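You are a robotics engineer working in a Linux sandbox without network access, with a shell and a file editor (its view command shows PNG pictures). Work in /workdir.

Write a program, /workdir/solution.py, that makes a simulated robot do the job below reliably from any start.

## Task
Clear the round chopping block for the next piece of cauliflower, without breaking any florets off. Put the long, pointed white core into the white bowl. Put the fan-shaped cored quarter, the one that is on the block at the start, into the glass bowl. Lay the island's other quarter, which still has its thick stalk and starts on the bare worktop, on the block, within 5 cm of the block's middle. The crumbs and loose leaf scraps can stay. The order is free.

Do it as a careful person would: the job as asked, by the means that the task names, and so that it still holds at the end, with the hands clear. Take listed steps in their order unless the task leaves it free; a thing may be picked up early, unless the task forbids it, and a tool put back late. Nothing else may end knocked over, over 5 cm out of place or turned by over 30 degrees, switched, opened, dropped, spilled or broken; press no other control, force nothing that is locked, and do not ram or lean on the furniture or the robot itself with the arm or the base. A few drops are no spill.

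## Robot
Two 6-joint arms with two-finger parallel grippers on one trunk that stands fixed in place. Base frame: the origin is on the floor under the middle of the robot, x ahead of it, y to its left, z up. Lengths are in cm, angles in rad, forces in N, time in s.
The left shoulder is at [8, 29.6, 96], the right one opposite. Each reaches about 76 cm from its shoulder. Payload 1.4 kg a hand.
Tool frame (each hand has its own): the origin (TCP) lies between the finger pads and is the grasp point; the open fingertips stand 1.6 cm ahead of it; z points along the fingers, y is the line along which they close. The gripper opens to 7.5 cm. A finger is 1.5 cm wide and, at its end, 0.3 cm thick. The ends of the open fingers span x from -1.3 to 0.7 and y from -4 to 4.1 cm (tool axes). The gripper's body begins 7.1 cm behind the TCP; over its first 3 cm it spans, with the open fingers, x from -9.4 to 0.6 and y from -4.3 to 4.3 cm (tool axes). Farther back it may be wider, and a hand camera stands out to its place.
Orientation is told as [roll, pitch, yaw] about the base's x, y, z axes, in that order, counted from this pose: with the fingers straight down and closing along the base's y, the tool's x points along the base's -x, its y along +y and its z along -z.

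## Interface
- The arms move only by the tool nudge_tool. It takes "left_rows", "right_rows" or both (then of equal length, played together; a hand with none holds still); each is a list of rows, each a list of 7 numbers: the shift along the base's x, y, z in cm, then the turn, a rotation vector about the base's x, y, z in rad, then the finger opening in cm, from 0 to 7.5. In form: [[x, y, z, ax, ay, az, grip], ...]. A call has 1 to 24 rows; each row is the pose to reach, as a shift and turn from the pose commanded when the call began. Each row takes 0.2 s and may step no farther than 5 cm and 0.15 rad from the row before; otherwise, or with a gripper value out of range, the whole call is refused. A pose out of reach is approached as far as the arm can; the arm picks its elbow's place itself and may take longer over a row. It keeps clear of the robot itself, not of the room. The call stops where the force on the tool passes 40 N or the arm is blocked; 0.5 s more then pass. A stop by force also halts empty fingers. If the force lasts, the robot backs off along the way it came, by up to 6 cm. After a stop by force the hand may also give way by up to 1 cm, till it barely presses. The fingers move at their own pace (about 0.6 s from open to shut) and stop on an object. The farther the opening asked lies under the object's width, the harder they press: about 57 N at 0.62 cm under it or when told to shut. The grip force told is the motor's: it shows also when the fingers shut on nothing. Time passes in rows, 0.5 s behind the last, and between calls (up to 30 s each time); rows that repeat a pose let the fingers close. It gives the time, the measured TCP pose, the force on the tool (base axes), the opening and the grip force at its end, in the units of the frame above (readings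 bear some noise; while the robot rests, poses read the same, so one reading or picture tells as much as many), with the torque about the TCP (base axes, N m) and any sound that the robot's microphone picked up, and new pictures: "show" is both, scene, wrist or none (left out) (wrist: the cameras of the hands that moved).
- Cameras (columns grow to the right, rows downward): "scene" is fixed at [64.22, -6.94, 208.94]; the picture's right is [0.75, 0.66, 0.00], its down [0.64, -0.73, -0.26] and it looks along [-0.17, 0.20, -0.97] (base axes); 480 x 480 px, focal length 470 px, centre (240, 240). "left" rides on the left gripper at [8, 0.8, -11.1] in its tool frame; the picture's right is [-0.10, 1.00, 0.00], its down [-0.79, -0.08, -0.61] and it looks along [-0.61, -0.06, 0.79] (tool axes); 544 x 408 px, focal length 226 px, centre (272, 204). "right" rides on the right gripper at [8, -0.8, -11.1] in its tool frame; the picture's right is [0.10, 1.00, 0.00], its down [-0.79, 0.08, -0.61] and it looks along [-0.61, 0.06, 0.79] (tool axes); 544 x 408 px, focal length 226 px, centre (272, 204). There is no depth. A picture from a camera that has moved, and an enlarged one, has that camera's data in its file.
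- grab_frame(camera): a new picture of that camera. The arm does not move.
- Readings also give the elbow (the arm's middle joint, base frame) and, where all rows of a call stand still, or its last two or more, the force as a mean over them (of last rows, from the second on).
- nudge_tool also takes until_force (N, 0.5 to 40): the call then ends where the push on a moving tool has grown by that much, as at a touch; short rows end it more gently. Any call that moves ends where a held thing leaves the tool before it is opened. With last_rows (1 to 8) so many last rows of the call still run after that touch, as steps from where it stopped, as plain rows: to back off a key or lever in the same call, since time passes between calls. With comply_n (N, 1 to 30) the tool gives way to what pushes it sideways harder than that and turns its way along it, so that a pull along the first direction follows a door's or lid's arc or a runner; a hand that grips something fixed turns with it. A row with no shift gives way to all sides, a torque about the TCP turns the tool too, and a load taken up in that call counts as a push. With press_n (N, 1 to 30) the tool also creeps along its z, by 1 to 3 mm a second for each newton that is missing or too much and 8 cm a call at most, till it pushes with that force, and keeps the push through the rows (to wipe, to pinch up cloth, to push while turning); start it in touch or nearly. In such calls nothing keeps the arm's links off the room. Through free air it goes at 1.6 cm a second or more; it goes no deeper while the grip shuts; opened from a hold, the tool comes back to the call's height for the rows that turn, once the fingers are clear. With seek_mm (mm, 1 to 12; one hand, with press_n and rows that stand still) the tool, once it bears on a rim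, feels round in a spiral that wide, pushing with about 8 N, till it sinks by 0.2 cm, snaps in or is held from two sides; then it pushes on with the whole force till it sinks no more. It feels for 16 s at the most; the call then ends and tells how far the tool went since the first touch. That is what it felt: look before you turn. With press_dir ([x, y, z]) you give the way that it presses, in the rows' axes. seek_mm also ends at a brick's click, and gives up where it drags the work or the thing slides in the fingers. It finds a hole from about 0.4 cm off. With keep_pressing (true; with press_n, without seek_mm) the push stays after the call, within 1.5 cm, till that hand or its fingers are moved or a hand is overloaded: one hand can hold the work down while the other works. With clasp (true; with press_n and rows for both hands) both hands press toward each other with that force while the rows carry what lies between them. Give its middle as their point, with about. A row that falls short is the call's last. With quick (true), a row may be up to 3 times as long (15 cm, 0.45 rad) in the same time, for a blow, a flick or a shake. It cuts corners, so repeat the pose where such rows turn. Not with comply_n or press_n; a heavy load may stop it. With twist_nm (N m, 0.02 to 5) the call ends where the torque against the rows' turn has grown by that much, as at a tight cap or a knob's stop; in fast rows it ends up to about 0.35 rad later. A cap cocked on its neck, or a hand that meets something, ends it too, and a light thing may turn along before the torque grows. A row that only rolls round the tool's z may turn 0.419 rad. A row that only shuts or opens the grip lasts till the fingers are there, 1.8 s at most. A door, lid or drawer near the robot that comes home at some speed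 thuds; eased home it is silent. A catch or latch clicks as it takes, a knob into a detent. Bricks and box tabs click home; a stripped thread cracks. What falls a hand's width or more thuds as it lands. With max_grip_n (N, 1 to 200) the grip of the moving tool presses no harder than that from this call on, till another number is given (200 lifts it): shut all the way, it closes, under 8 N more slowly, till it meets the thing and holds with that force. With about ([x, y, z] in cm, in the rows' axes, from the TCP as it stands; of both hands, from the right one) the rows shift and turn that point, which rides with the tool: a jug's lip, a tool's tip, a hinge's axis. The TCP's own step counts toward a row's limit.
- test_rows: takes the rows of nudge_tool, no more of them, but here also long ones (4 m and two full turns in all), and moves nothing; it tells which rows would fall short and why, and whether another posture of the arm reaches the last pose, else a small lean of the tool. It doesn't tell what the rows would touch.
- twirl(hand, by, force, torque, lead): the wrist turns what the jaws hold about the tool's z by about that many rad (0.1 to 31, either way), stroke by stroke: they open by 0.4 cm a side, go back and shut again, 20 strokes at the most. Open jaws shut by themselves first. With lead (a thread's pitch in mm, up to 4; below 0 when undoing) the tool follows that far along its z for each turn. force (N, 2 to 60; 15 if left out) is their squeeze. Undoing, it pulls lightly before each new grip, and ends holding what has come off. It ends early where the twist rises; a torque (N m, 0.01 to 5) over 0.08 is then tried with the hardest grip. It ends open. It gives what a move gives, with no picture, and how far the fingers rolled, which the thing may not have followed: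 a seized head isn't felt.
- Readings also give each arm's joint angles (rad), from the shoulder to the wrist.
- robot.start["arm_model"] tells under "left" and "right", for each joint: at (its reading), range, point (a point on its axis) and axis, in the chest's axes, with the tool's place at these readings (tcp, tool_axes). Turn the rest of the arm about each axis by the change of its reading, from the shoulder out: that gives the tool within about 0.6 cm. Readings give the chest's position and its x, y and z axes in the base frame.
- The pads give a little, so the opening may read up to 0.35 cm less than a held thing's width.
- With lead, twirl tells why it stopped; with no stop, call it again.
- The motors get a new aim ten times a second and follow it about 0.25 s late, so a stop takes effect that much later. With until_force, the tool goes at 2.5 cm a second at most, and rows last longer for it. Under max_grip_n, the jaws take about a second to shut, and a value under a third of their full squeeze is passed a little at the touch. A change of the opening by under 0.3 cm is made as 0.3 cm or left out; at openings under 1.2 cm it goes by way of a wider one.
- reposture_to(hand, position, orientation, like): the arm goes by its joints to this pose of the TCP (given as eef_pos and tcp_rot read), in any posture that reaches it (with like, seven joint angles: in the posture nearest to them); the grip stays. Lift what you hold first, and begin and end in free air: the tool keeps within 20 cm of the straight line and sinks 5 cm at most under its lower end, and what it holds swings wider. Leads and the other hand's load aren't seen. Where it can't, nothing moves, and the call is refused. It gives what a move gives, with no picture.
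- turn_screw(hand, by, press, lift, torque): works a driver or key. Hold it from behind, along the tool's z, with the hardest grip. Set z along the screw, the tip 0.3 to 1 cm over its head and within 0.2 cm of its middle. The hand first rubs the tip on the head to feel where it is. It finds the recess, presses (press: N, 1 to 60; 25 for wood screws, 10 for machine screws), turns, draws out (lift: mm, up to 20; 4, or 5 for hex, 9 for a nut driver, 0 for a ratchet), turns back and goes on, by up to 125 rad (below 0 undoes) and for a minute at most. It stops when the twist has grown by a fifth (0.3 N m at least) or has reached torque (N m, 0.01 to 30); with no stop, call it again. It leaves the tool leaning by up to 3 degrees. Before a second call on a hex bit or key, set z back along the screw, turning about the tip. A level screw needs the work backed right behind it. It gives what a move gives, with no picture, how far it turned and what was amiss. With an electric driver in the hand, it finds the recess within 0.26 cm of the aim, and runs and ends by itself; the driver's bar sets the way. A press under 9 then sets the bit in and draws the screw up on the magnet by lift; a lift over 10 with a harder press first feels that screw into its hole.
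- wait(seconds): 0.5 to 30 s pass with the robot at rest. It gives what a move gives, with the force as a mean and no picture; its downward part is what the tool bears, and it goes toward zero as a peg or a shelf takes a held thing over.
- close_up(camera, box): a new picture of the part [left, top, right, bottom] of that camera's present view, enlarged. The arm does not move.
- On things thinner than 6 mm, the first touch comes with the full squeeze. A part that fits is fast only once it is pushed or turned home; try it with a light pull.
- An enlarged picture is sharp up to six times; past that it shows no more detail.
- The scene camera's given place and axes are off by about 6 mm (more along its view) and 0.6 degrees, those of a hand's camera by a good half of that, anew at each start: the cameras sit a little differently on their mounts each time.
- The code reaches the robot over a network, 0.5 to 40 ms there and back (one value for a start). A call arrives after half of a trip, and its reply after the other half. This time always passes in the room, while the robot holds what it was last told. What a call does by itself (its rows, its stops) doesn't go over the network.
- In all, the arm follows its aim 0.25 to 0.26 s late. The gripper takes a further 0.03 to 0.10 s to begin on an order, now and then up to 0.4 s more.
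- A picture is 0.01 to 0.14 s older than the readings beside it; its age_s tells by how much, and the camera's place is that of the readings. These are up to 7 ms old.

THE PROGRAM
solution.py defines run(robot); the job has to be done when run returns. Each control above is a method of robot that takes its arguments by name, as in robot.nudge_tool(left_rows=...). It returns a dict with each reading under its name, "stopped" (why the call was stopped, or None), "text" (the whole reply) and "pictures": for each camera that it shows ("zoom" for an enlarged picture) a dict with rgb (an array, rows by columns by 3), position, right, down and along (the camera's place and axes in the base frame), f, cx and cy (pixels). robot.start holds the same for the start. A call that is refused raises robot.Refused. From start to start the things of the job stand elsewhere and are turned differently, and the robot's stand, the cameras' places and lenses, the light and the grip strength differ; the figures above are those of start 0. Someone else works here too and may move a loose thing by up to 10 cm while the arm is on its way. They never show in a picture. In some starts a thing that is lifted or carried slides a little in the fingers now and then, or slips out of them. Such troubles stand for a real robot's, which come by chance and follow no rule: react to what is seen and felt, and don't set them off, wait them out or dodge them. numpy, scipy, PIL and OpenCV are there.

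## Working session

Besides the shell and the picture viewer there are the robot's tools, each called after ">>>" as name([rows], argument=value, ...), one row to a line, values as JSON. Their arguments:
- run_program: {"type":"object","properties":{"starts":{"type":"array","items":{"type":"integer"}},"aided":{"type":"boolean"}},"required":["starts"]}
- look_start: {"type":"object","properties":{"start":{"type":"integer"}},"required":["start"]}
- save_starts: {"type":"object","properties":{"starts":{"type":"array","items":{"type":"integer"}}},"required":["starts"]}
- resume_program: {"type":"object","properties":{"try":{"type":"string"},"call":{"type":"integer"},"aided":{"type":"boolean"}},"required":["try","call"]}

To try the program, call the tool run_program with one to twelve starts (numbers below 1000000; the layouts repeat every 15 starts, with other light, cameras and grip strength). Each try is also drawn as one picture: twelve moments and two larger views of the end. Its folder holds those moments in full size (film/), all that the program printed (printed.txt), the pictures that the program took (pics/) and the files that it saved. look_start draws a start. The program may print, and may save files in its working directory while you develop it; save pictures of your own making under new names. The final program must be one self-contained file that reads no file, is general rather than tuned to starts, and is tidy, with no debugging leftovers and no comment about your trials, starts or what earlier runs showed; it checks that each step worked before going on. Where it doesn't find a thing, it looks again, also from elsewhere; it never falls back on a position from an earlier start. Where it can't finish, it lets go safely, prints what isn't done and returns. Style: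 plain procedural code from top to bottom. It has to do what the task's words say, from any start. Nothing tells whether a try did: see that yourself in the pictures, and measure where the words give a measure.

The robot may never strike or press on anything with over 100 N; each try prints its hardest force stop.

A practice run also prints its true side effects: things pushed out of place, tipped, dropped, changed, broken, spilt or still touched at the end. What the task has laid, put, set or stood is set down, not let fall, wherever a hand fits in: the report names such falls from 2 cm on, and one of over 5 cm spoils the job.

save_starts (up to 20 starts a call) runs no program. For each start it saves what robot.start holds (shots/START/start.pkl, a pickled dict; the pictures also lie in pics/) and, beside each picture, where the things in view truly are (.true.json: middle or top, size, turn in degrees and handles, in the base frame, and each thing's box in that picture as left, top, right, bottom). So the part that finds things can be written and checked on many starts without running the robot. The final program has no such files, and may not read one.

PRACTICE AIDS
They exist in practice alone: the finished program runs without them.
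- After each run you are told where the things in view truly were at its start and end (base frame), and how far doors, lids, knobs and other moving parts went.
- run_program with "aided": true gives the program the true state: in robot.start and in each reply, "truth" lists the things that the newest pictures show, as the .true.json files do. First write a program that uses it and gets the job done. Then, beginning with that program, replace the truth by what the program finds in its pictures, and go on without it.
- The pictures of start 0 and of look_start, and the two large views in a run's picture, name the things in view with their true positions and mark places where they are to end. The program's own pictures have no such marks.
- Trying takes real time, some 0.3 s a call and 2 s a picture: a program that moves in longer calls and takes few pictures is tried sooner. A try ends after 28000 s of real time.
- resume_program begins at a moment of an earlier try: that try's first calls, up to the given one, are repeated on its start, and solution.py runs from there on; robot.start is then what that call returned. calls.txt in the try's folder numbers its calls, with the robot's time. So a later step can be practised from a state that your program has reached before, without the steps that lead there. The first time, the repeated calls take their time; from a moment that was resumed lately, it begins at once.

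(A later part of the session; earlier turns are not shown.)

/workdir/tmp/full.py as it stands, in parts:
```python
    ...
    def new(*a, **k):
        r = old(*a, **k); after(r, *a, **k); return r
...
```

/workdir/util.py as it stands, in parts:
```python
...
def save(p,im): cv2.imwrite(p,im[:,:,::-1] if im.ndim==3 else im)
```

>>> run_program(starts=[243,258,273,246,261,244,250,245,254,240])

```text
start 243: the program ran to its end; ended at 265 s after 198 calls; force stops 0; side effects: none; picture: runs/043_start243/film.png
truly, at the start (base frame, cm): cauliflower core middle [56.2, 44.8, 102.0], turned 90.0 degrees; white bowl middle [70.0, 8.0, 95.9], turned 90.0 degrees; cored cauliflower quarter middle [55.4, 26.8, 105.4], turned 90.0 degrees; glass bowl middle [45.2, 1.5, 96.1], turned -86.0 degrees; cauliflower quarter middle [40.0, 18.9, 98.4], turned -90.0 degrees; chopping block top [60.0, 40.0, 99.2], turned 90.0 degrees; small leaf scrap middle [49.2, 37.6, 99.5], turned 90.0 degrees; cauliflower floret middle [39.6, 24.4, 95.1], turned -90.0 degrees; green leaf scrap middle [48.8, 32.9, 99.7], turned 90.0 degrees; cauliflower floret middle [37.3, 21.0, 94.0], turned -90.0 degrees; cauliflower floret middle [42.3, 21.4, 93.9], turned -90.0 degrees; cauliflower floret middle [37.2, 17.4, 94.4], turned -90.0 degrees; cauliflower floret middle [52.5, 28.6, 104.6], turned 90.0 degrees; cauliflower floret middle [37.8, 16.0, 96.5], turned -90.0 degrees; cauliflower floret middle [42.8, 17.6, 94.2], turned -90.0 degrees; cauliflower floret middle [53.5, 27.0, 102.0], turned 90.0 degrees
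truly, at the end (base frame, cm): cauliflower core middle [70.0, 8.2, 95.6], turned 99.0 degrees; white bowl middle [70.0, 8.0, 95.9], turned 90.0 degrees; cored cauliflower quarter middle [44.2, 2.1, 98.2], turned 34.0 degrees; glass bowl middle [45.3, 1.5, 96.1], turned -87.0 degrees; cauliflower quarter middle [60.2, 40.6, 106.3], turned -73.0 degrees; chopping block top [60.0, 40.0, 99.2], turned 90.0 degrees; small leaf scrap middle [49.2, 37.6, 99.5], turned 90.0 degrees; green leaf scrap middle [48.8, 32.9, 99.7], turned 90.0 degrees; cauliflower floret middle [57.2, 41.5, 101.7], turned -73.0 degrees; cauliflower crumb middle [56.2, 51.4, 99.3], turned 90.0 degrees; cauliflower floret middle [58.4, 45.4, 102.6], turned -73.0 degrees; cauliflower floret middle [58.2, 38.0, 102.4], turned -73.0 degrees; cauliflower floret middle [59.0, 37.0, 104.6], turned -73.0 degrees; pale leaf rib middle [56.8, 34.3, 99.8], turned 90.0 degrees; cauliflower crumb middle [58.4, 37.1, 99.4], turned 90.0 degrees; cauliflower crumb middle [59.9, 40.8, 99.3], turned 90.0 degrees
truly, parts that move: west island top drawer slides from 0 (shut) to 420 (open) mm: 0 at the start, 0 to 0 on the way, 0 at the end

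start 258: the program ran to its end; ended at 281 s after 204 calls; force stops 0; side effects: none; picture: runs/043_start258/film.png
truly, at the start (base frame, cm): cauliflower core middle [56.2, 44.8, 102.0], turned 90.0 degrees; white bowl middle [70.0, 8.0, 95.9], turned 90.0 degrees; cored cauliflower quarter middle [55.4, 26.8, 105.4], turned 90.0 degrees; glass bowl middle [45.2, 1.5, 96.1], turned -86.0 degrees; cauliflower quarter middle [40.0, 18.9, 98.4], turned -90.0 degrees; chopping block top [60.0, 40.0, 99.2], turned 90.0 degrees; small leaf scrap middle [49.2, 37.6, 99.5], turned 90.0 degrees; cauliflower floret middle [39.6, 24.4, 95.1], turned -90.0 degrees; green leaf scrap middle [48.8, 32.9, 99.7], turned 90.0 degrees; cauliflower floret middle [37.3, 21.0, 94.0], turned -90.0 degrees; cauliflower floret middle [42.3, 21.4, 93.9], turned -90.0 degrees; cauliflower floret middle [37.2, 17.4, 94.4], turned -90.0 degrees; cauliflower floret middle [52.5, 28.6, 104.6], turned 90.0 degrees; cauliflower floret middle [37.8, 16.0, 96.5], turned -90.0 degrees; cauliflower floret middle [42.8, 17.6, 94.2], turned -90.0 degrees; cauliflower floret middle [53.5, 27.0, 102.0], turned 90.0 degrees
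truly, at the end (base frame, cm): cauliflower core middle [68.6, 7.2, 94.6], turned 12.0 degrees; white bowl middle [70.0, 8.0, 95.9], turned 90.0 degrees; cored cauliflower quarter middle [44.6, 2.9, 98.2], turned 18.0 degrees; glass bowl middle [45.3, 1.5, 96.1], turned -86.0 degrees; cauliflower quarter middle [60.1, 39.2, 106.2], turned -93.0 degrees; chopping block top [60.0, 40.0, 99.2], turned 90.0 degrees; small leaf scrap middle [49.2, 37.6, 99.5], turned 90.0 degrees; green leaf scrap middle [48.8, 32.9, 99.7], turned 90.0 degrees; cauliflower crumb middle [56.2, 51.4, 99.3], turned 90.0 degrees; cauliflower floret middle [57.2, 37.9, 102.2], turned -93.0 degrees; cauliflower floret middle [57.5, 41.5, 101.8], turned -93.0 degrees; cauliflower floret middle [57.7, 36.4, 104.3], turned -93.0 degrees; cauliflower floret middle [60.0, 44.6, 102.9], turned -93.0 degrees; pale leaf rib middle [56.8, 34.3, 99.8], turned 90.0 degrees; cauliflower crumb middle [58.4, 37.1, 99.4], turned 90.0 degrees; cauliflower floret middle [62.6, 36.5, 104.2], turned -93.0 degrees
truly, parts that move: west island top drawer slides from 0 (shut) to 420 (open) mm: 0 at the start, 0 to 0 on the way, 0 at the end

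start 273: the program ran to its end; ended at 199 s after 139 calls; force stops 0; side effects: none; picture: runs/043_start273/film.png
truly, at the start (base frame, cm): cauliflower core middle [56.2, 44.8, 102.0], turned 90.0 degrees; white bowl middle [70.0, 8.0, 95.9], turned 90.0 degrees; cored cauliflower quarter middle [55.4, 26.8, 105.4], turned 90.0 degrees; glass bowl middle [45.2, 1.5, 96.1], turned -86.0 degrees; cauliflower quarter middle [40.0, 18.9, 98.4], turned -90.0 degrees; chopping block top [60.0, 40.0, 99.2], turned 90.0 degrees; small leaf scrap middle [49.2, 37.6, 99.5], turned 90.0 degrees; cauliflower floret middle [39.6, 24.4, 95.1], turned -90.0 degrees; green leaf scrap middle [48.8, 32.9, 99.7], turned 90.0 degrees; cauliflower floret middle [37.3, 21.0, 94.0], turned -90.0 degrees; cauliflower floret middle [42.3, 21.4, 93.9], turned -90.0 degrees; cauliflower floret middle [37.2, 17.4, 94.4], turned -90.0 degrees; cauliflower floret middle [52.5, 28.6, 104.6], turned 90.0 degrees; cauliflower floret middle [37.8, 16.0, 96.5], turned -90.0 degrees; cauliflower floret middle [42.8, 17.6, 94.2], turned -90.0 degrees; cauliflower floret middle [53.5, 27.0, 102.0], turned 90.0 degrees
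truly, at the end (base frame, cm): cauliflower core middle [68.8, 6.9, 94.6], turned 15.0 degrees; white bowl middle [70.0, 8.0, 95.9], turned 90.0 degrees; cored cauliflower quarter middle [44.7, 2.2, 98.2], turned 34.0 degrees; glass bowl middle [45.7, 1.3, 96.1], turned -85.0 degrees; cauliflower quarter middle [60.1, 40.5, 106.3], turned -55.0 degrees; chopping block top [60.0, 40.0, 99.2], turned 90.0 degrees; small leaf scrap middle [49.2, 37.6, 99.5], turned 90.0 degrees; green leaf scrap middle [48.8, 32.9, 99.7], turned 90.0 degrees; cauliflower floret middle [56.8, 44.6, 102.6], turned -55.0 degrees; cauliflower floret middle [56.9, 40.5, 101.7], turned -55.0 degrees; cauliflower crumb middle [56.2, 51.4, 99.3], turned 90.0 degrees; cauliflower floret middle [58.9, 37.5, 102.4], turned -55.0 degrees; pale leaf rib middle [56.8, 34.3, 99.8], turned 90.0 degrees; cauliflower crumb middle [58.4, 37.1, 99.4], turned 90.0 degrees; cauliflower floret middle [60.0, 36.8, 104.5], turned -55.0 degrees; cauliflower floret middle [60.8, 43.7, 101.6], turned -55.0 degrees
truly, parts that move: west island top drawer slides from 0 (shut) to 420 (open) mm: 0 at the start, 0 to 0 on the way, 0 at the end

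start 246: the program ran to its end; ended at 248 s after 156 calls; force stops 0; side effects: none; picture: runs/043_start246/film.png
truly, at the start (base frame, cm): cauliflower core middle [61.2, 29.8, 102.0], turned 90.0 degrees; white bowl middle [75.0, -7.0, 95.9], turned 90.0 degrees; cored cauliflower quarter middle [60.4, 11.8, 105.4], turned 90.0 degrees; glass bowl middle [51.6, -14.5, 96.1], turned 7.0 degrees; cauliflower quarter middle [45.0, 3.9, 98.4], turned -90.0 degrees; chopping block top [65.0, 25.0, 99.2], turned 90.0 degrees; cauliflower floret middle [44.6, 9.4, 95.1], turned -90.0 degrees; small leaf scrap middle [54.2, 22.6, 99.5], turned 90.0 degrees; cauliflower floret middle [42.3, 6.0, 94.0], turned -90.0 degrees; green leaf scrap middle [53.8, 17.9, 99.7], turned 90.0 degrees; cauliflower floret middle [47.3, 6.4, 93.9], turned -90.0 degrees; cauliflower floret middle [42.2, 2.4, 94.4], turned -90.0 degrees; cauliflower floret middle [47.8, 2.6, 94.2], turned -90.0 degrees; cauliflower floret middle [42.8, 1.0, 96.5], turned -90.0 degrees; cauliflower floret middle [47.6, 1.4, 96.4], turned -90.0 degrees; cauliflower floret middle [57.5, 13.6, 104.6], turned 90.0 degrees
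truly, at the end (base frame, cm): cauliflower core middle [72.5, -3.7, 94.4], turned 14.0 degrees; white bowl middle [75.0, -7.0, 95.9], turned 89.0 degrees; cored cauliflower quarter middle [50.8, -15.0, 98.3], turned 90.0 degrees; glass bowl middle [51.7, -14.5, 96.1], turned 7.0 degrees; cauliflower quarter middle [65.6, 25.1, 106.2], turned -109.0 degrees; chopping block top [65.0, 25.0, 99.2], turned 90.0 degrees; small leaf scrap middle [54.2, 22.6, 99.5], turned 90.0 degrees; cauliflower floret middle [53.4, -20.0, 98.8], turned 90.0 degrees; cauliflower floret middle [50.4, -19.1, 96.4], turned 90.0 degrees; green leaf scrap middle [53.8, 17.9, 99.7], turned 90.0 degrees; cauliflower floret middle [48.9, -15.6, 94.9], turned 90.0 degrees; cauliflower floret middle [47.9, -13.4, 97.0], turned 90.0 degrees
truly, parts that move: west island top drawer slides from 0 (shut) to 420 (open) mm: 0 at the start, 0 to 0 on the way, 0 at the end

start 261: the program ran to its end; ended at 249 s after 155 calls; force stops 0; side effects: none; picture: runs/043_start261/film.png
truly, at the start (base frame, cm): cauliflower core middle [61.2, 29.8, 102.0], turned 90.0 degrees; white bowl middle [75.0, -7.0, 95.9], turned 90.0 degrees; cored cauliflower quarter middle [60.4, 11.8, 105.4], turned 90.0 degrees; glass bowl middle [51.6, -14.5, 96.1], turned 7.0 degrees; cauliflower quarter middle [45.0, 3.9, 98.4], turned -90.0 degrees; chopping block top [65.0, 25.0, 99.2], turned 90.0 degrees; cauliflower floret middle [44.6, 9.4, 95.1], turned -90.0 degrees; small leaf scrap middle [54.2, 22.6, 99.5], turned 90.0 degrees; cauliflower floret middle [42.3, 6.0, 94.0], turned -90.0 degrees; green leaf scrap middle [53.8, 17.9, 99.7], turned 90.0 degrees; cauliflower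 floret middle [47.3, 6.4, 93.9], turned -90.0 degrees; cauliflower floret middle [42.2, 2.4, 94.4], turned -90.0 degrees; cauliflower floret middle [47.8, 2.6, 94.2], turned -90.0 degrees; cauliflower floret middle [42.8, 1.0, 96.5], turned -90.0 degrees; cauliflower floret middle [47.6, 1.4, 96.4], turned -90.0 degrees; cauliflower floret middle [57.5, 13.6, 104.6], turned 90.0 degrees
truly, at the end (base frame, cm): cauliflower core middle [74.9, -5.7, 93.0], turned 18.0 degrees; white bowl middle [75.0, -7.0, 95.9], turned 90.0 degrees; cored cauliflower quarter middle [50.6, -15.1, 98.3], turned 92.0 degrees; glass bowl middle [51.6, -14.5, 96.1], turned 7.0 degrees; cauliflower quarter middle [64.5, 24.7, 106.2], turned -124.0 degrees; chopping block top [65.0, 25.0, 99.2], turned 90.0 degrees; small leaf scrap middle [54.2, 22.6, 99.5], turned 90.0 degrees; cauliflower floret middle [53.4, -20.0, 98.9], turned 92.0 degrees; cauliflower crumb middle [61.2, 36.4, 99.3], turned 90.0 degrees; cauliflower floret middle [50.3, -19.2, 96.4], turned 92.0 degrees; cauliflower crumb middle [51.7, 15.6, 99.4], turned 90.0 degrees; green leaf scrap middle [53.8, 17.9, 99.7], turned 90.0 degrees; cauliflower floret middle [47.6, -13.6, 97.0], turned 92.0 degrees; cauliflower floret middle [48.7, -15.9, 95.0], turned 92.0 degrees
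truly, parts that move: west island top drawer slides from 0 (shut) to 420 (open) mm: 0 at the start, 0 to 0 on the way, 0 at the end

start 244: the program ran to its end; ended at 210 s after 151 calls; force stops 0; side effects: none; picture: runs/043_start244/film.png
truly, at the start (base frame, cm): cauliflower core middle [56.2, 44.8, 102.0], turned 90.0 degrees; white bowl middle [70.0, 8.0, 95.9], turned 90.0 degrees; cored cauliflower quarter middle [55.4, 26.8, 105.4], turned 90.0 degrees; glass bowl middle [42.6, -3.2, 96.1], turned -48.0 degrees; cauliflower quarter middle [40.0, 18.9, 98.4], turned -90.0 degrees; chopping block top [60.0, 40.0, 99.2], turned 90.0 degrees; small leaf scrap middle [49.2, 37.6, 99.5], turned 90.0 degrees; cauliflower floret middle [39.6, 24.4, 95.1], turned -90.0 degrees; green leaf scrap middle [48.8, 32.9, 99.7], turned 90.0 degrees; cauliflower floret middle [37.3, 21.0, 94.0], turned -90.0 degrees; cauliflower floret middle [42.3, 21.4, 93.9], turned -90.0 degrees; cauliflower floret middle [37.2, 17.4, 94.4], turned -90.0 degrees; cauliflower floret middle [52.5, 28.6, 104.6], turned 90.0 degrees; cauliflower floret middle [37.8, 16.0, 96.5], turned -90.0 degrees; cauliflower floret middle [42.8, 17.6, 94.2], turned -90.0 degrees; cauliflower floret middle [53.5, 27.0, 102.0], turned 90.0 degrees
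truly, at the end (base frame, cm): cauliflower core middle [68.6, 7.9, 95.6], turned 112.0 degrees; white bowl middle [68.6, 8.1, 95.9], turned 90.0 degrees; cored cauliflower quarter middle [41.6, -2.6, 98.2], turned 33.0 degrees; glass bowl middle [42.6, -3.2, 96.1], turned -47.0 degrees; cauliflower quarter middle [59.5, 40.8, 106.3], turned -57.0 degrees; chopping block top [60.0, 40.0, 99.2], turned 90.0 degrees; small leaf scrap middle [49.2, 37.6, 99.5], turned 90.0 degrees; green leaf scrap middle [48.8, 32.9, 99.7], turned 90.0 degrees; cauliflower floret middle [56.4, 44.9, 102.5], turned -57.0 degrees; cauliflower floret middle [56.3, 40.8, 101.6], turned -57.0 degrees; cauliflower crumb middle [56.2, 51.4, 99.3], turned 90.0 degrees; cauliflower floret middle [58.2, 37.8, 102.4], turned -57.0 degrees; cauliflower floret middle [59.3, 37.0, 104.6], turned -57.0 degrees; pale leaf rib middle [56.8, 34.3, 99.8], turned 90.0 degrees; cauliflower crumb middle [58.4, 37.1, 99.4], turned 90.0 degrees; cauliflower floret middle [60.4, 43.8, 101.6], turned -57.0 degrees
truly, parts that move: west island top drawer slides from 0 (shut) to 420 (open) mm: 0 at the start, 0 to 0 on the way, 0 at the end

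start 250: the program ran to its end; ended at 210 s after 154 calls; force stops 0; side effects: none; picture: runs/043_start250/film.png
truly, at the start (base frame, cm): cauliflower core middle [56.2, 44.8, 102.0], turned 90.0 degrees; white bowl middle [70.0, 8.0, 95.9], turned 90.0 degrees; cored cauliflower quarter middle [55.4, 26.8, 105.4], turned 90.0 degrees; glass bowl middle [44.2, -1.8, 96.1], turned 57.0 degrees; cauliflower quarter middle [40.0, 18.9, 98.4], turned -90.0 degrees; chopping block top [60.0, 40.0, 99.2], turned 90.0 degrees; small leaf scrap middle [49.2, 37.6, 99.5], turned 90.0 degrees; cauliflower floret middle [39.6, 24.4, 95.1], turned -90.0 degrees; green leaf scrap middle [48.8, 32.9, 99.7], turned 90.0 degrees; cauliflower floret middle [37.3, 21.0, 94.0], turned -90.0 degrees; cauliflower floret middle [42.3, 21.4, 93.9], turned -90.0 degrees; cauliflower floret middle [37.2, 17.4, 94.4], turned -90.0 degrees; cauliflower floret middle [52.5, 28.6, 104.6], turned 90.0 degrees; cauliflower floret middle [37.8, 16.0, 96.5], turned -90.0 degrees; cauliflower floret middle [42.8, 17.6, 94.2], turned -90.0 degrees; cauliflower floret middle [53.5, 27.0, 102.0], turned 90.0 degrees
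truly, at the end (base frame, cm): cauliflower core middle [70.3, 8.3, 95.7], turned 120.0 degrees; white bowl middle [70.0, 8.0, 95.9], turned 90.0 degrees; cored cauliflower quarter middle [43.3, -1.0, 98.2], turned 25.0 degrees; glass bowl middle [44.2, -1.8, 96.1], turned 57.0 degrees; cauliflower quarter middle [59.8, 39.7, 106.3], turned -39.0 degrees; chopping block top [60.0, 40.0, 99.2], turned 90.0 degrees; small leaf scrap middle [49.2, 37.6, 99.5], turned 90.0 degrees; green leaf scrap middle [48.8, 32.9, 99.7], turned 90.0 degrees; cauliflower floret middle [55.5, 42.9, 102.8], turned -39.0 degrees; cauliflower floret middle [56.7, 39.1, 101.7], turned -39.0 degrees; cauliflower crumb middle [56.2, 51.4, 99.3], turned 90.0 degrees; cauliflower floret middle [59.6, 43.2, 101.9], turned -39.0 degrees; pale leaf rib middle [56.8, 34.3, 99.8], turned 90.0 degrees; cauliflower crumb middle [58.4, 37.1, 99.4], turned 90.0 degrees; cauliflower floret middle [59.5, 36.7, 102.2], turned -39.0 degrees; cauliflower crumb middle [59.9, 40.8, 99.3], turned 90.0 degrees
truly, parts that move: west island top drawer slides from 0 (shut) to 420 (open) mm: 0 at the start, 0 to 0 on the way, 0 at the end

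start 245: the program ran to its end; ended at 215 s after 154 calls; force stops 0; side effects: none; picture: runs/043_start245/film.png
truly, at the start (base frame, cm): cauliflower core middle [56.2, 4.8, 102.0], turned 90.0 degrees; white bowl middle [70.0, -32.0, 95.9], turned 90.0 degrees; cored cauliflower quarter middle [55.4, -13.2, 105.4], turned 90.0 degrees; glass bowl middle [45.5, -51.4, 96.1], turned -13.0 degrees; cauliflower quarter middle [40.0, -21.1, 98.4], turned -90.0 degrees; chopping block top [60.0, 0.0, 99.2], turned 90.0 degrees; cauliflower floret middle [37.8, -24.0, 96.5], turned -90.0 degrees; cauliflower leaf middle [42.7, -24.8, 96.7], turned -90.0 degrees; cauliflower floret middle [37.2, -22.6, 94.4], turned -90.0 degrees; cauliflower floret middle [42.6, -23.6, 96.4], turned -90.0 degrees; cauliflower floret middle [42.8, -22.4, 94.2], turned -90.0 degrees; cauliflower floret middle [37.3, -19.0, 94.0], turned -90.0 degrees; cauliflower floret middle [42.3, -18.6, 93.9], turned -90.0 degrees; cauliflower floret middle [39.6, -15.6, 95.1], turned -90.0 degrees; east island top drawer middle [55.2, 25.0, 76.2], slid to 0.0 (shut 0.0, open 42.0); small leaf scrap middle [49.2, -2.4, 99.5], turned 90.0 degrees
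truly, at the end (base frame, cm): cauliflower core middle [69.5, -31.5, 95.7], turned 103.0 degrees; white bowl middle [70.0, -32.0, 95.9], turned 90.0 degrees; cored cauliflower quarter middle [45.5, -49.0, 97.6], turned 42.0 degrees; glass bowl middle [45.5, -51.4, 96.1], turned -13.0 degrees; cauliflower quarter middle [59.7, 0.3, 106.2], turned -107.0 degrees; chopping block top [60.0, 0.0, 99.2], turned 90.0 degrees; cauliflower floret middle [44.7, -53.4, 101.1], turned 42.0 degrees; cauliflower floret middle [42.5, -52.3, 98.0], turned 42.0 degrees; cauliflower floret middle [43.9, -47.0, 95.2], turned 42.0 degrees; cauliflower floret middle [43.1, -50.1, 94.8], turned 42.0 degrees; cauliflower floret middle [46.6, -54.5, 98.4], turned 42.0 degrees; cauliflower floret middle [48.3, -52.6, 95.1], turned 42.0 degrees; cauliflower floret middle [48.2, -49.9, 94.2], turned 42.0 degrees; cauliflower leaf middle [49.9, -51.2, 93.0], turned 42.0 degrees
truly, parts that move: east island top drawer slides from 0 (shut) to 420 (open) mm: 0 at the start, 0 to 0 on the way, 0 at the end; west island top drawer slides from 0 (shut) to 420 (open) mm: 0 at the start, 0 to 0 on the way, 0 at the end

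start 254: the program ran to its end; ended at 302 s after 205 calls; force stops 0; side effects: none; picture: runs/043_start254/film.png
truly, at the start (base frame, cm): cauliflower core middle [56.2, 14.8, 102.0], turned 90.0 degrees; white bowl middle [70.0, -22.0, 95.9], turned 90.0 degrees; cored cauliflower quarter middle [55.4, -3.2, 105.4], turned 90.0 degrees; glass bowl middle [45.0, -33.2, 96.1], turned 158.0 degrees; cauliflower quarter middle [40.0, -11.1, 98.4], turned -90.0 degrees; chopping block top [60.0, 10.0, 99.2], turned 90.0 degrees; cauliflower floret middle [37.8, -14.0, 96.5], turned -90.0 degrees; cauliflower leaf middle [42.7, -14.8, 96.7], turned -90.0 degrees; cauliflower floret middle [37.2, -12.6, 94.4], turned -90.0 degrees; cauliflower floret middle [42.6, -13.6, 96.4], turned -90.0 degrees; cauliflower floret middle [42.8, -12.4, 94.2], turned -90.0 degrees; cauliflower floret middle [37.3, -9.0, 94.0], turned -90.0 degrees; east island top drawer middle [55.2, 35.0, 76.2], slid to 0.0 (shut 0.0, open 42.0); cauliflower floret middle [42.3, -8.6, 93.9], turned -90.0 degrees; sheet pan middle [66.4, 42.8, 92.6], turned 72.0 degrees
truly, at the end (base frame, cm): cauliflower core middle [69.5, -22.3, 95.6], turned 134.0 degrees; white bowl middle [69.9, -22.2, 95.9], turned 89.0 degrees; cored cauliflower quarter middle [43.7, -32.5, 98.2], turned 51.0 degrees; glass bowl middle [45.0, -33.2, 96.1], turned 158.0 degrees; cauliflower quarter middle [60.5, 10.1, 106.3], turned -69.0 degrees; chopping block top [60.0, 10.0, 99.2], turned 90.0 degrees; cauliflower floret middle [42.6, -38.1, 98.3], turned 51.0 degrees; cauliflower floret middle [40.9, -35.3, 96.0], turned 51.0 degrees; cauliflower floret middle [45.0, -37.5, 95.9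], turned 51.0 degrees; cauliflower floret middle [41.9, -31.6, 94.8], turned 51.0 degrees; cauliflower floret middle [42.4, -29.4, 97.1], turned 51.0 degrees; cauliflower floret middle [47.2, -34.1, 94.7], turned 51.0 degrees; cauliflower floret middle [47.0, -31.4, 95.4], turned 51.0 degrees; cauliflower crumb middle [56.2, 21.4, 99.3], turned 90.0 degrees
truly, parts that move: east island top drawer slides from 0 (shut) to 420 (open) mm: 0 at the start, 0 to 0 on the way, 0 at the end

start 240: the program ran to its end; ended at 219 s after 155 calls; force stops 0; side effects: none; picture: runs/043_start240/film.png
truly, at the start (base frame, cm): cauliflower core middle [61.2, 49.8, 102.0], turned 90.0 degrees; white bowl middle [75.0, 13.0, 95.9], turned 90.0 degrees; cored cauliflower quarter middle [60.4, 31.8, 105.4], turned 90.0 degrees; glass bowl middle [49.2, -2.5, 96.1], turned 74.0 degrees; cauliflower quarter middle [45.0, 23.9, 98.4], turned -90.0 degrees; chopping block top [65.0, 45.0, 99.2], turned 90.0 degrees; cauliflower floret middle [42.3, 26.0, 94.0], turned -90.0 degrees; cauliflower floret middle [42.2, 22.4, 94.4], turned -90.0 degrees; cauliflower floret middle [42.8, 21.0, 96.5], turned -90.0 degrees; cauliflower floret middle [44.6, 29.4, 95.1], turned -90.0 degrees; cauliflower floret middle [47.3, 26.4, 93.9], turned -90.0 degrees; cauliflower floret middle [47.8, 22.6, 94.2], turned -90.0 degrees; cauliflower floret middle [47.6, 21.4, 96.4], turned -90.0 degrees; cauliflower leaf middle [47.7, 20.2, 96.7], turned -90.0 degrees; green leaf scrap middle [53.8, 37.9, 99.7], turned 90.0 degrees; small leaf scrap middle [54.2, 42.6, 99.5], turned 90.0 degrees
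truly, at the end (base frame, cm): cauliflower core middle [71.9, 13.7, 93.3], turned 11.0 degrees; white bowl middle [74.1, 13.7, 95.9], turned 91.0 degrees; cored cauliflower quarter middle [50.2, -0.1, 97.7], turned 24.0 degrees; glass bowl middle [49.2, -2.5, 96.1], turned 74.0 degrees; cauliflower quarter middle [65.1, 45.5, 106.2], turned -118.0 degrees; chopping block top [65.0, 45.0, 99.2], turned 90.0 degrees; small leaf scrap middle [54.2, 42.6, 99.5], turned 90.0 degrees; green leaf scrap middle [53.8, 37.9, 99.7], turned 90.0 degrees; cauliflower floret middle [61.7, 44.1, 104.3], turned -118.0 degrees; cauliflower floret middle [61.9, 45.5, 102.2], turned -118.0 degrees; pale leaf rib middle [61.8, 39.3, 99.8], turned 90.0 degrees; cauliflower crumb middle [61.2, 56.4, 99.3], turned 90.0 degrees; cauliflower floret middle [63.7, 48.7, 101.8], turned -118.0 degrees; cauliflower crumb middle [63.4, 42.1, 99.4], turned 90.0 degrees; cauliflower leaf middle [65.7, 40.9, 104.5], turned -118.0 degrees; cauliflower floret middle [66.2, 42.0, 104.2], turned -118.0 degrees
truly, parts that move: west island top drawer slides from 0 (shut) to 420 (open) mm: 0 at the start, 0 to 0 on the way, 0 at the end
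```

```bash
cd /workdir && cat runs/043*/printed.txt; python3 - <<'E'
from PIL import Image, ImageDraw
import glob
ds=sorted(glob.glob('runs/04[123]_*'))
W=330
im=Image.new('RGB',(5*W,5*W))
for i,d in enumerate(ds):
    f=sorted(glob.glob(d+'/film/*.png'))[-1]
    a=Image.open(f).convert('RGB').resize((W,W),Image.LANCZOS)
    im.paste(a,((i%5)*W,(i//5)*W))
    ImageDraw.Draw(im).text(((i%5)*W+4,(i//5)*W+4),d[-3:],fill=(255,255,0))
im.save('tmp/ends.png')
# extra-call tries
rows=[]
for s in ('243','258'):
    d='runs/043_start'+s
    fs=sorted(glob.glob(d+'/pics/*.png'))
    fs=[f for f in fs if int(f.split('/')[-1][:3])>115 and ('zoom' in f or 'left' in f)]
    print(s,[f.split('/')[-1][:-4] for f in fs])
    print(' '.join(l.split()[0]+':'+l.split()[1]+l.split()[3][0] for l in open(d+'/calls.txt').read().splitlines()[100:]))
E
```

```text
243 ['130_zoom', '134_zoom', '135_left', '139_left', '142_left', '147_left', '151_left', '159_zoom', '162_left', '165_left', '167_left', '169_left', '171_left', '173_left', '175_left', '181_zoom', '184_zoom', '185_left', '189_left', '191_left', '193_left', '195_left', '201_left', '205_left', '226_zoom']
101:144.0n 102:146.1n 103:147.9n 104:150.0n 105:150.9n 106:156.2n 107:156.3g 108:156.5c 109:160.4n 110:161.4n 111:161.4g 112:161.5c 113:161.8g 114:164.7n 115:165.7n 116:166.6n 117:166.6g 118:168.6n 119:169.6n 120:169.7g 121:171.3n 122:172.3n 123:173.2n 124:173.2g 125:174.7n 126:175.6n 127:176.6n 128:176.6g 129:177.9n 130:179.8n 131:181.7n 132:182.9n 133:186.2n 134:186.2g 135:186.4c 136:190.1n 137:191.1n 138:191.1g 139:196.5n 140:196.5g 141:198.6n 142:198.6g 143:199.8n 144:199.8g 145:201.0n 146:201.0g 147:202.2n 148:202.2g 149:203.5n 150:203.5g 151:206.9n 152:209.7n 153:210.6n 154:210.6g 155:210.8c 156:214.7n 157:214.8g 158:214.9c 159:215.1g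 160:217.8n 161:218.8n 162:219.7n 163:219.7g 164:221.3n 165:221.3g 166:222.7n 167:222.8g 168:224.3n 169:224.4g 170:230.3n 171:232.3n 172:233.6n 173:234.7n 174:234.8g 175:236.9n 176:241.3n 177:242.2n 178:242.2g 179:242.3g 180:243.5n 181:244.5n 182:245.4n 183:246.5n 184:247.7n 185:248.8n 186:249.9n 187:251.0n 188:252.2n 189:253.7n 190:254.8n 191:256.8n 192:257.9n 193:259.6n 194:260.6n 195:263.7n 196:264.6n 197:264.7g 198:264.9c
258 ['118_zoom', '121_zoom', '122_left', '125_left', '132_zoom', '135_zoom', '136_left', '139_left', '141_left', '146_left', '150_left', '153_left', '155_left', '165_zoom', '167_left', '170_left', '173_left', '175_left', '177_left', '179_left', '181_left', '187_zoom', '190_zoom', '191_left', '195_left', '197_left', '199_left', '201_left', '206_left', '210_left', '214_left', '233_zoom']
101:147.3g 102:150.2n 103:151.2n 104:151.2g 105:152.5n 106:154.7n 107:156.8n 108:160.4n 109:160.4g 110:160.7c 111:164.7n 112:164.7g 113:164.9c 114:165.2g 115:167.9n 116:168.9n 117:168.9g 118:170.9n 119:171.0g 120:172.3n 121:173.2n 122:174.2n 123:174.2g 124:176.0n 125:177.0n 126:177.9n 127:177.9g 128:179.3n 129:180.3n 130:180.3g 131:182.1n 132:182.1g 133:188.4n 134:189.9n 135:191.9n 136:193.8n 137:195.0n 138:198.6n 139:198.6g 140:198.8c 141:202.7n 142:202.8g 143:207.8n 144:208.7n 145:208.8g 146:210.9n 147:210.9g 148:212.2n 149:212.2g 150:213.5n 151:213.6g 152:214.9n 153:214.9g 154:216.1n 155:216.2g 156:219.9n 157:222.6n 158:223.7n 159:223.7g 160:223.9c 161:228.4n 162:228.4g 163:228.6c 164:228.8g 165:231.8n 166:232.8n 167:233.7n 168:233.7g 169:235.6n 170:235.7g 171:237.3n 172:237.3g 173:238.7n 174:238.8g 175:244.8n 176:246.8n 177:248.3n 178:248.4g 179:250.6n 180:254.5n 181:255.7n 182:255.7g 183:255.9g 184:258.3n 185:259.4n 186:259.4g 187:259.6g 188:260.9n 189:262.0n 190:263.2n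 191:264.3n 192:265.5n 193:266.6n 194:267.8n 195:268.9n 196:270.9n 197:272.0n 198:274.0n 199:275.9n 200:276.9n 201:279.8n 202:280.8n 203:280.8g 204:281.1c
```

View /workdir/tmp/ends.png

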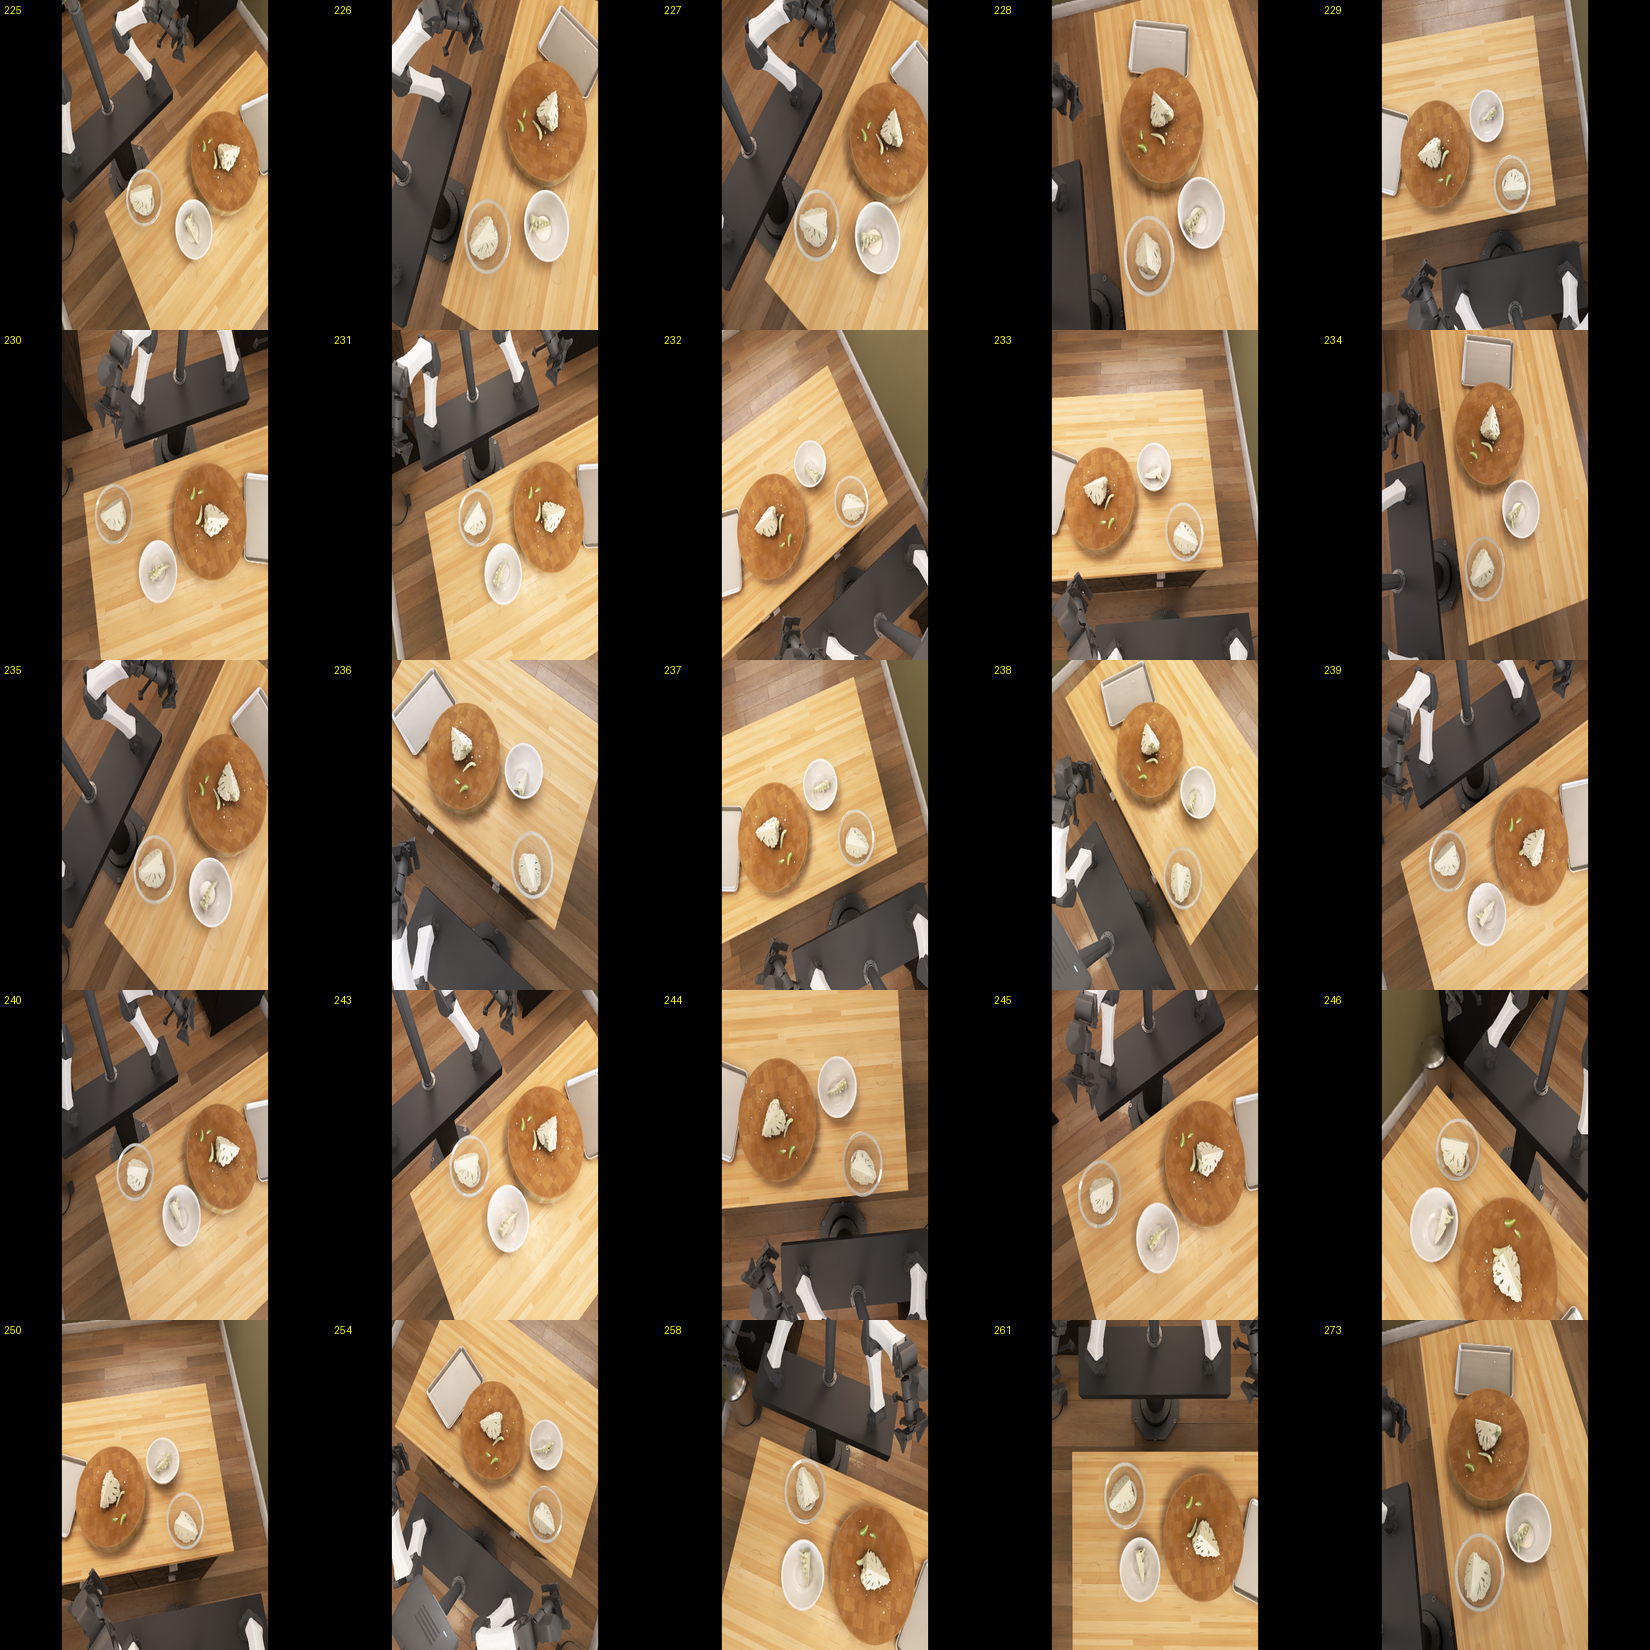

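```bash
cd /workdir && python3 - <<'E'
from PIL import Image, ImageDraw
sel=[('243',n) for n in ['130_zoom','147_left','151_left','159_zoom','175_left','181_zoom','195_left','201_left']]+[('258',n) for n in ['118_zoom','125_left','132_zoom','155_left','165_zoom','181_left','187_zoom','206_left']]
W,H=360,270
im=Image.new('RGB',(4*W,4*H))
for i,(s,n) in enumerate(sel):
    a=Image.open(f'runs/043_start{s}/pics/{n}.png').convert('RGB')
    a.thumbnail((W,H))
    im.paste(a,((i%4)*W,(i//4)*H))
    ImageDraw.Draw(im).text(((i%4)*W+4,(i//4)*H+4),s+' '+n,fill=(255,255,0))
im.save('tmp/m243.png')
E
cmp solution.py tmp/solution_041.py && echo same; grep -nE "open\(|truth|pickle|np\.load|imwrite|start[ _]?[0-9]" solution.py | head; head -30 solution.py
```

```text
same
"""Clears the chopping block: the cored quarter goes into the glass bowl, the core into the white
bowl, and the quarter with the stalk onto the middle of the block.

The world frame is the base frame as the scene camera sees it. Lengths are in cm, angles in rad,
and poses are 4 x 4 matrices. Each piece is found by fitting the outline of its shape to a picture;
the same fits tell a Kalman filter how far the hands truly lie from their readings.
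"""
from itertools import product
from types import SimpleNamespace

import cv2
import numpy as np
from scipy import ndimage
from scipy.spatial import ConvexHull, cKDTree
from scipy.spatial.transform import Rotation

WORKTOP = 91.4
BLOCK_TOP = 99.2
BLOCK_RADIUS = 20.1
# The inside of either bowl, from its middle to the edge of its lip: radius and height.
BOWL_RADII = np.array([0.0, 4.0, 5.4, 6.6, 7.6, 8.3, 8.9, 9.4, 10.4])
BOWL_HEIGHTS = WORKTOP + np.array([0.9, 0.9, 1.5, 2.8, 4.6, 6.6, 8.6, 9.3, 9.3])
BOWLS = ("glass bowl", "white bowl")
VESSELS = ("block",) + BOWLS
GOALS = {"cored quarter": "glass bowl", "stalk quarter": "block", "core": "white bowl"}

SIDES = {"left": 1, "right": -1}
CELL = 0.3
OPEN = 7.5
OPENINGS = {"cored quarter": OPEN, "core": 6.0, "stalk quarter": OPEN}
```

View /workdir/tmp/m243.png

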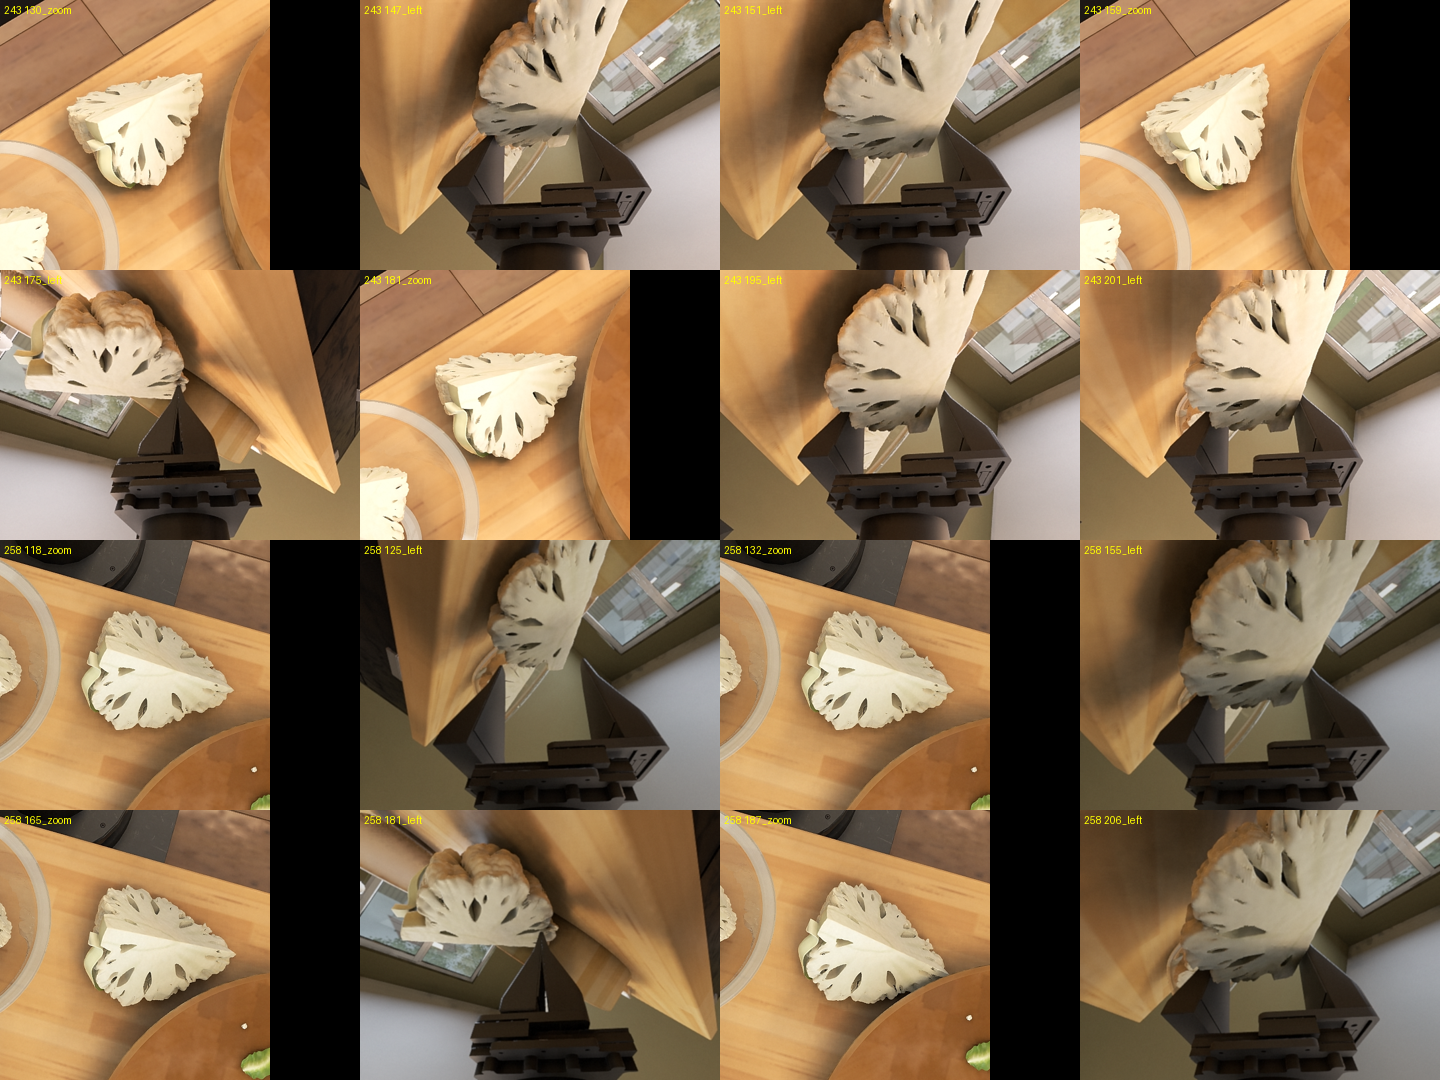

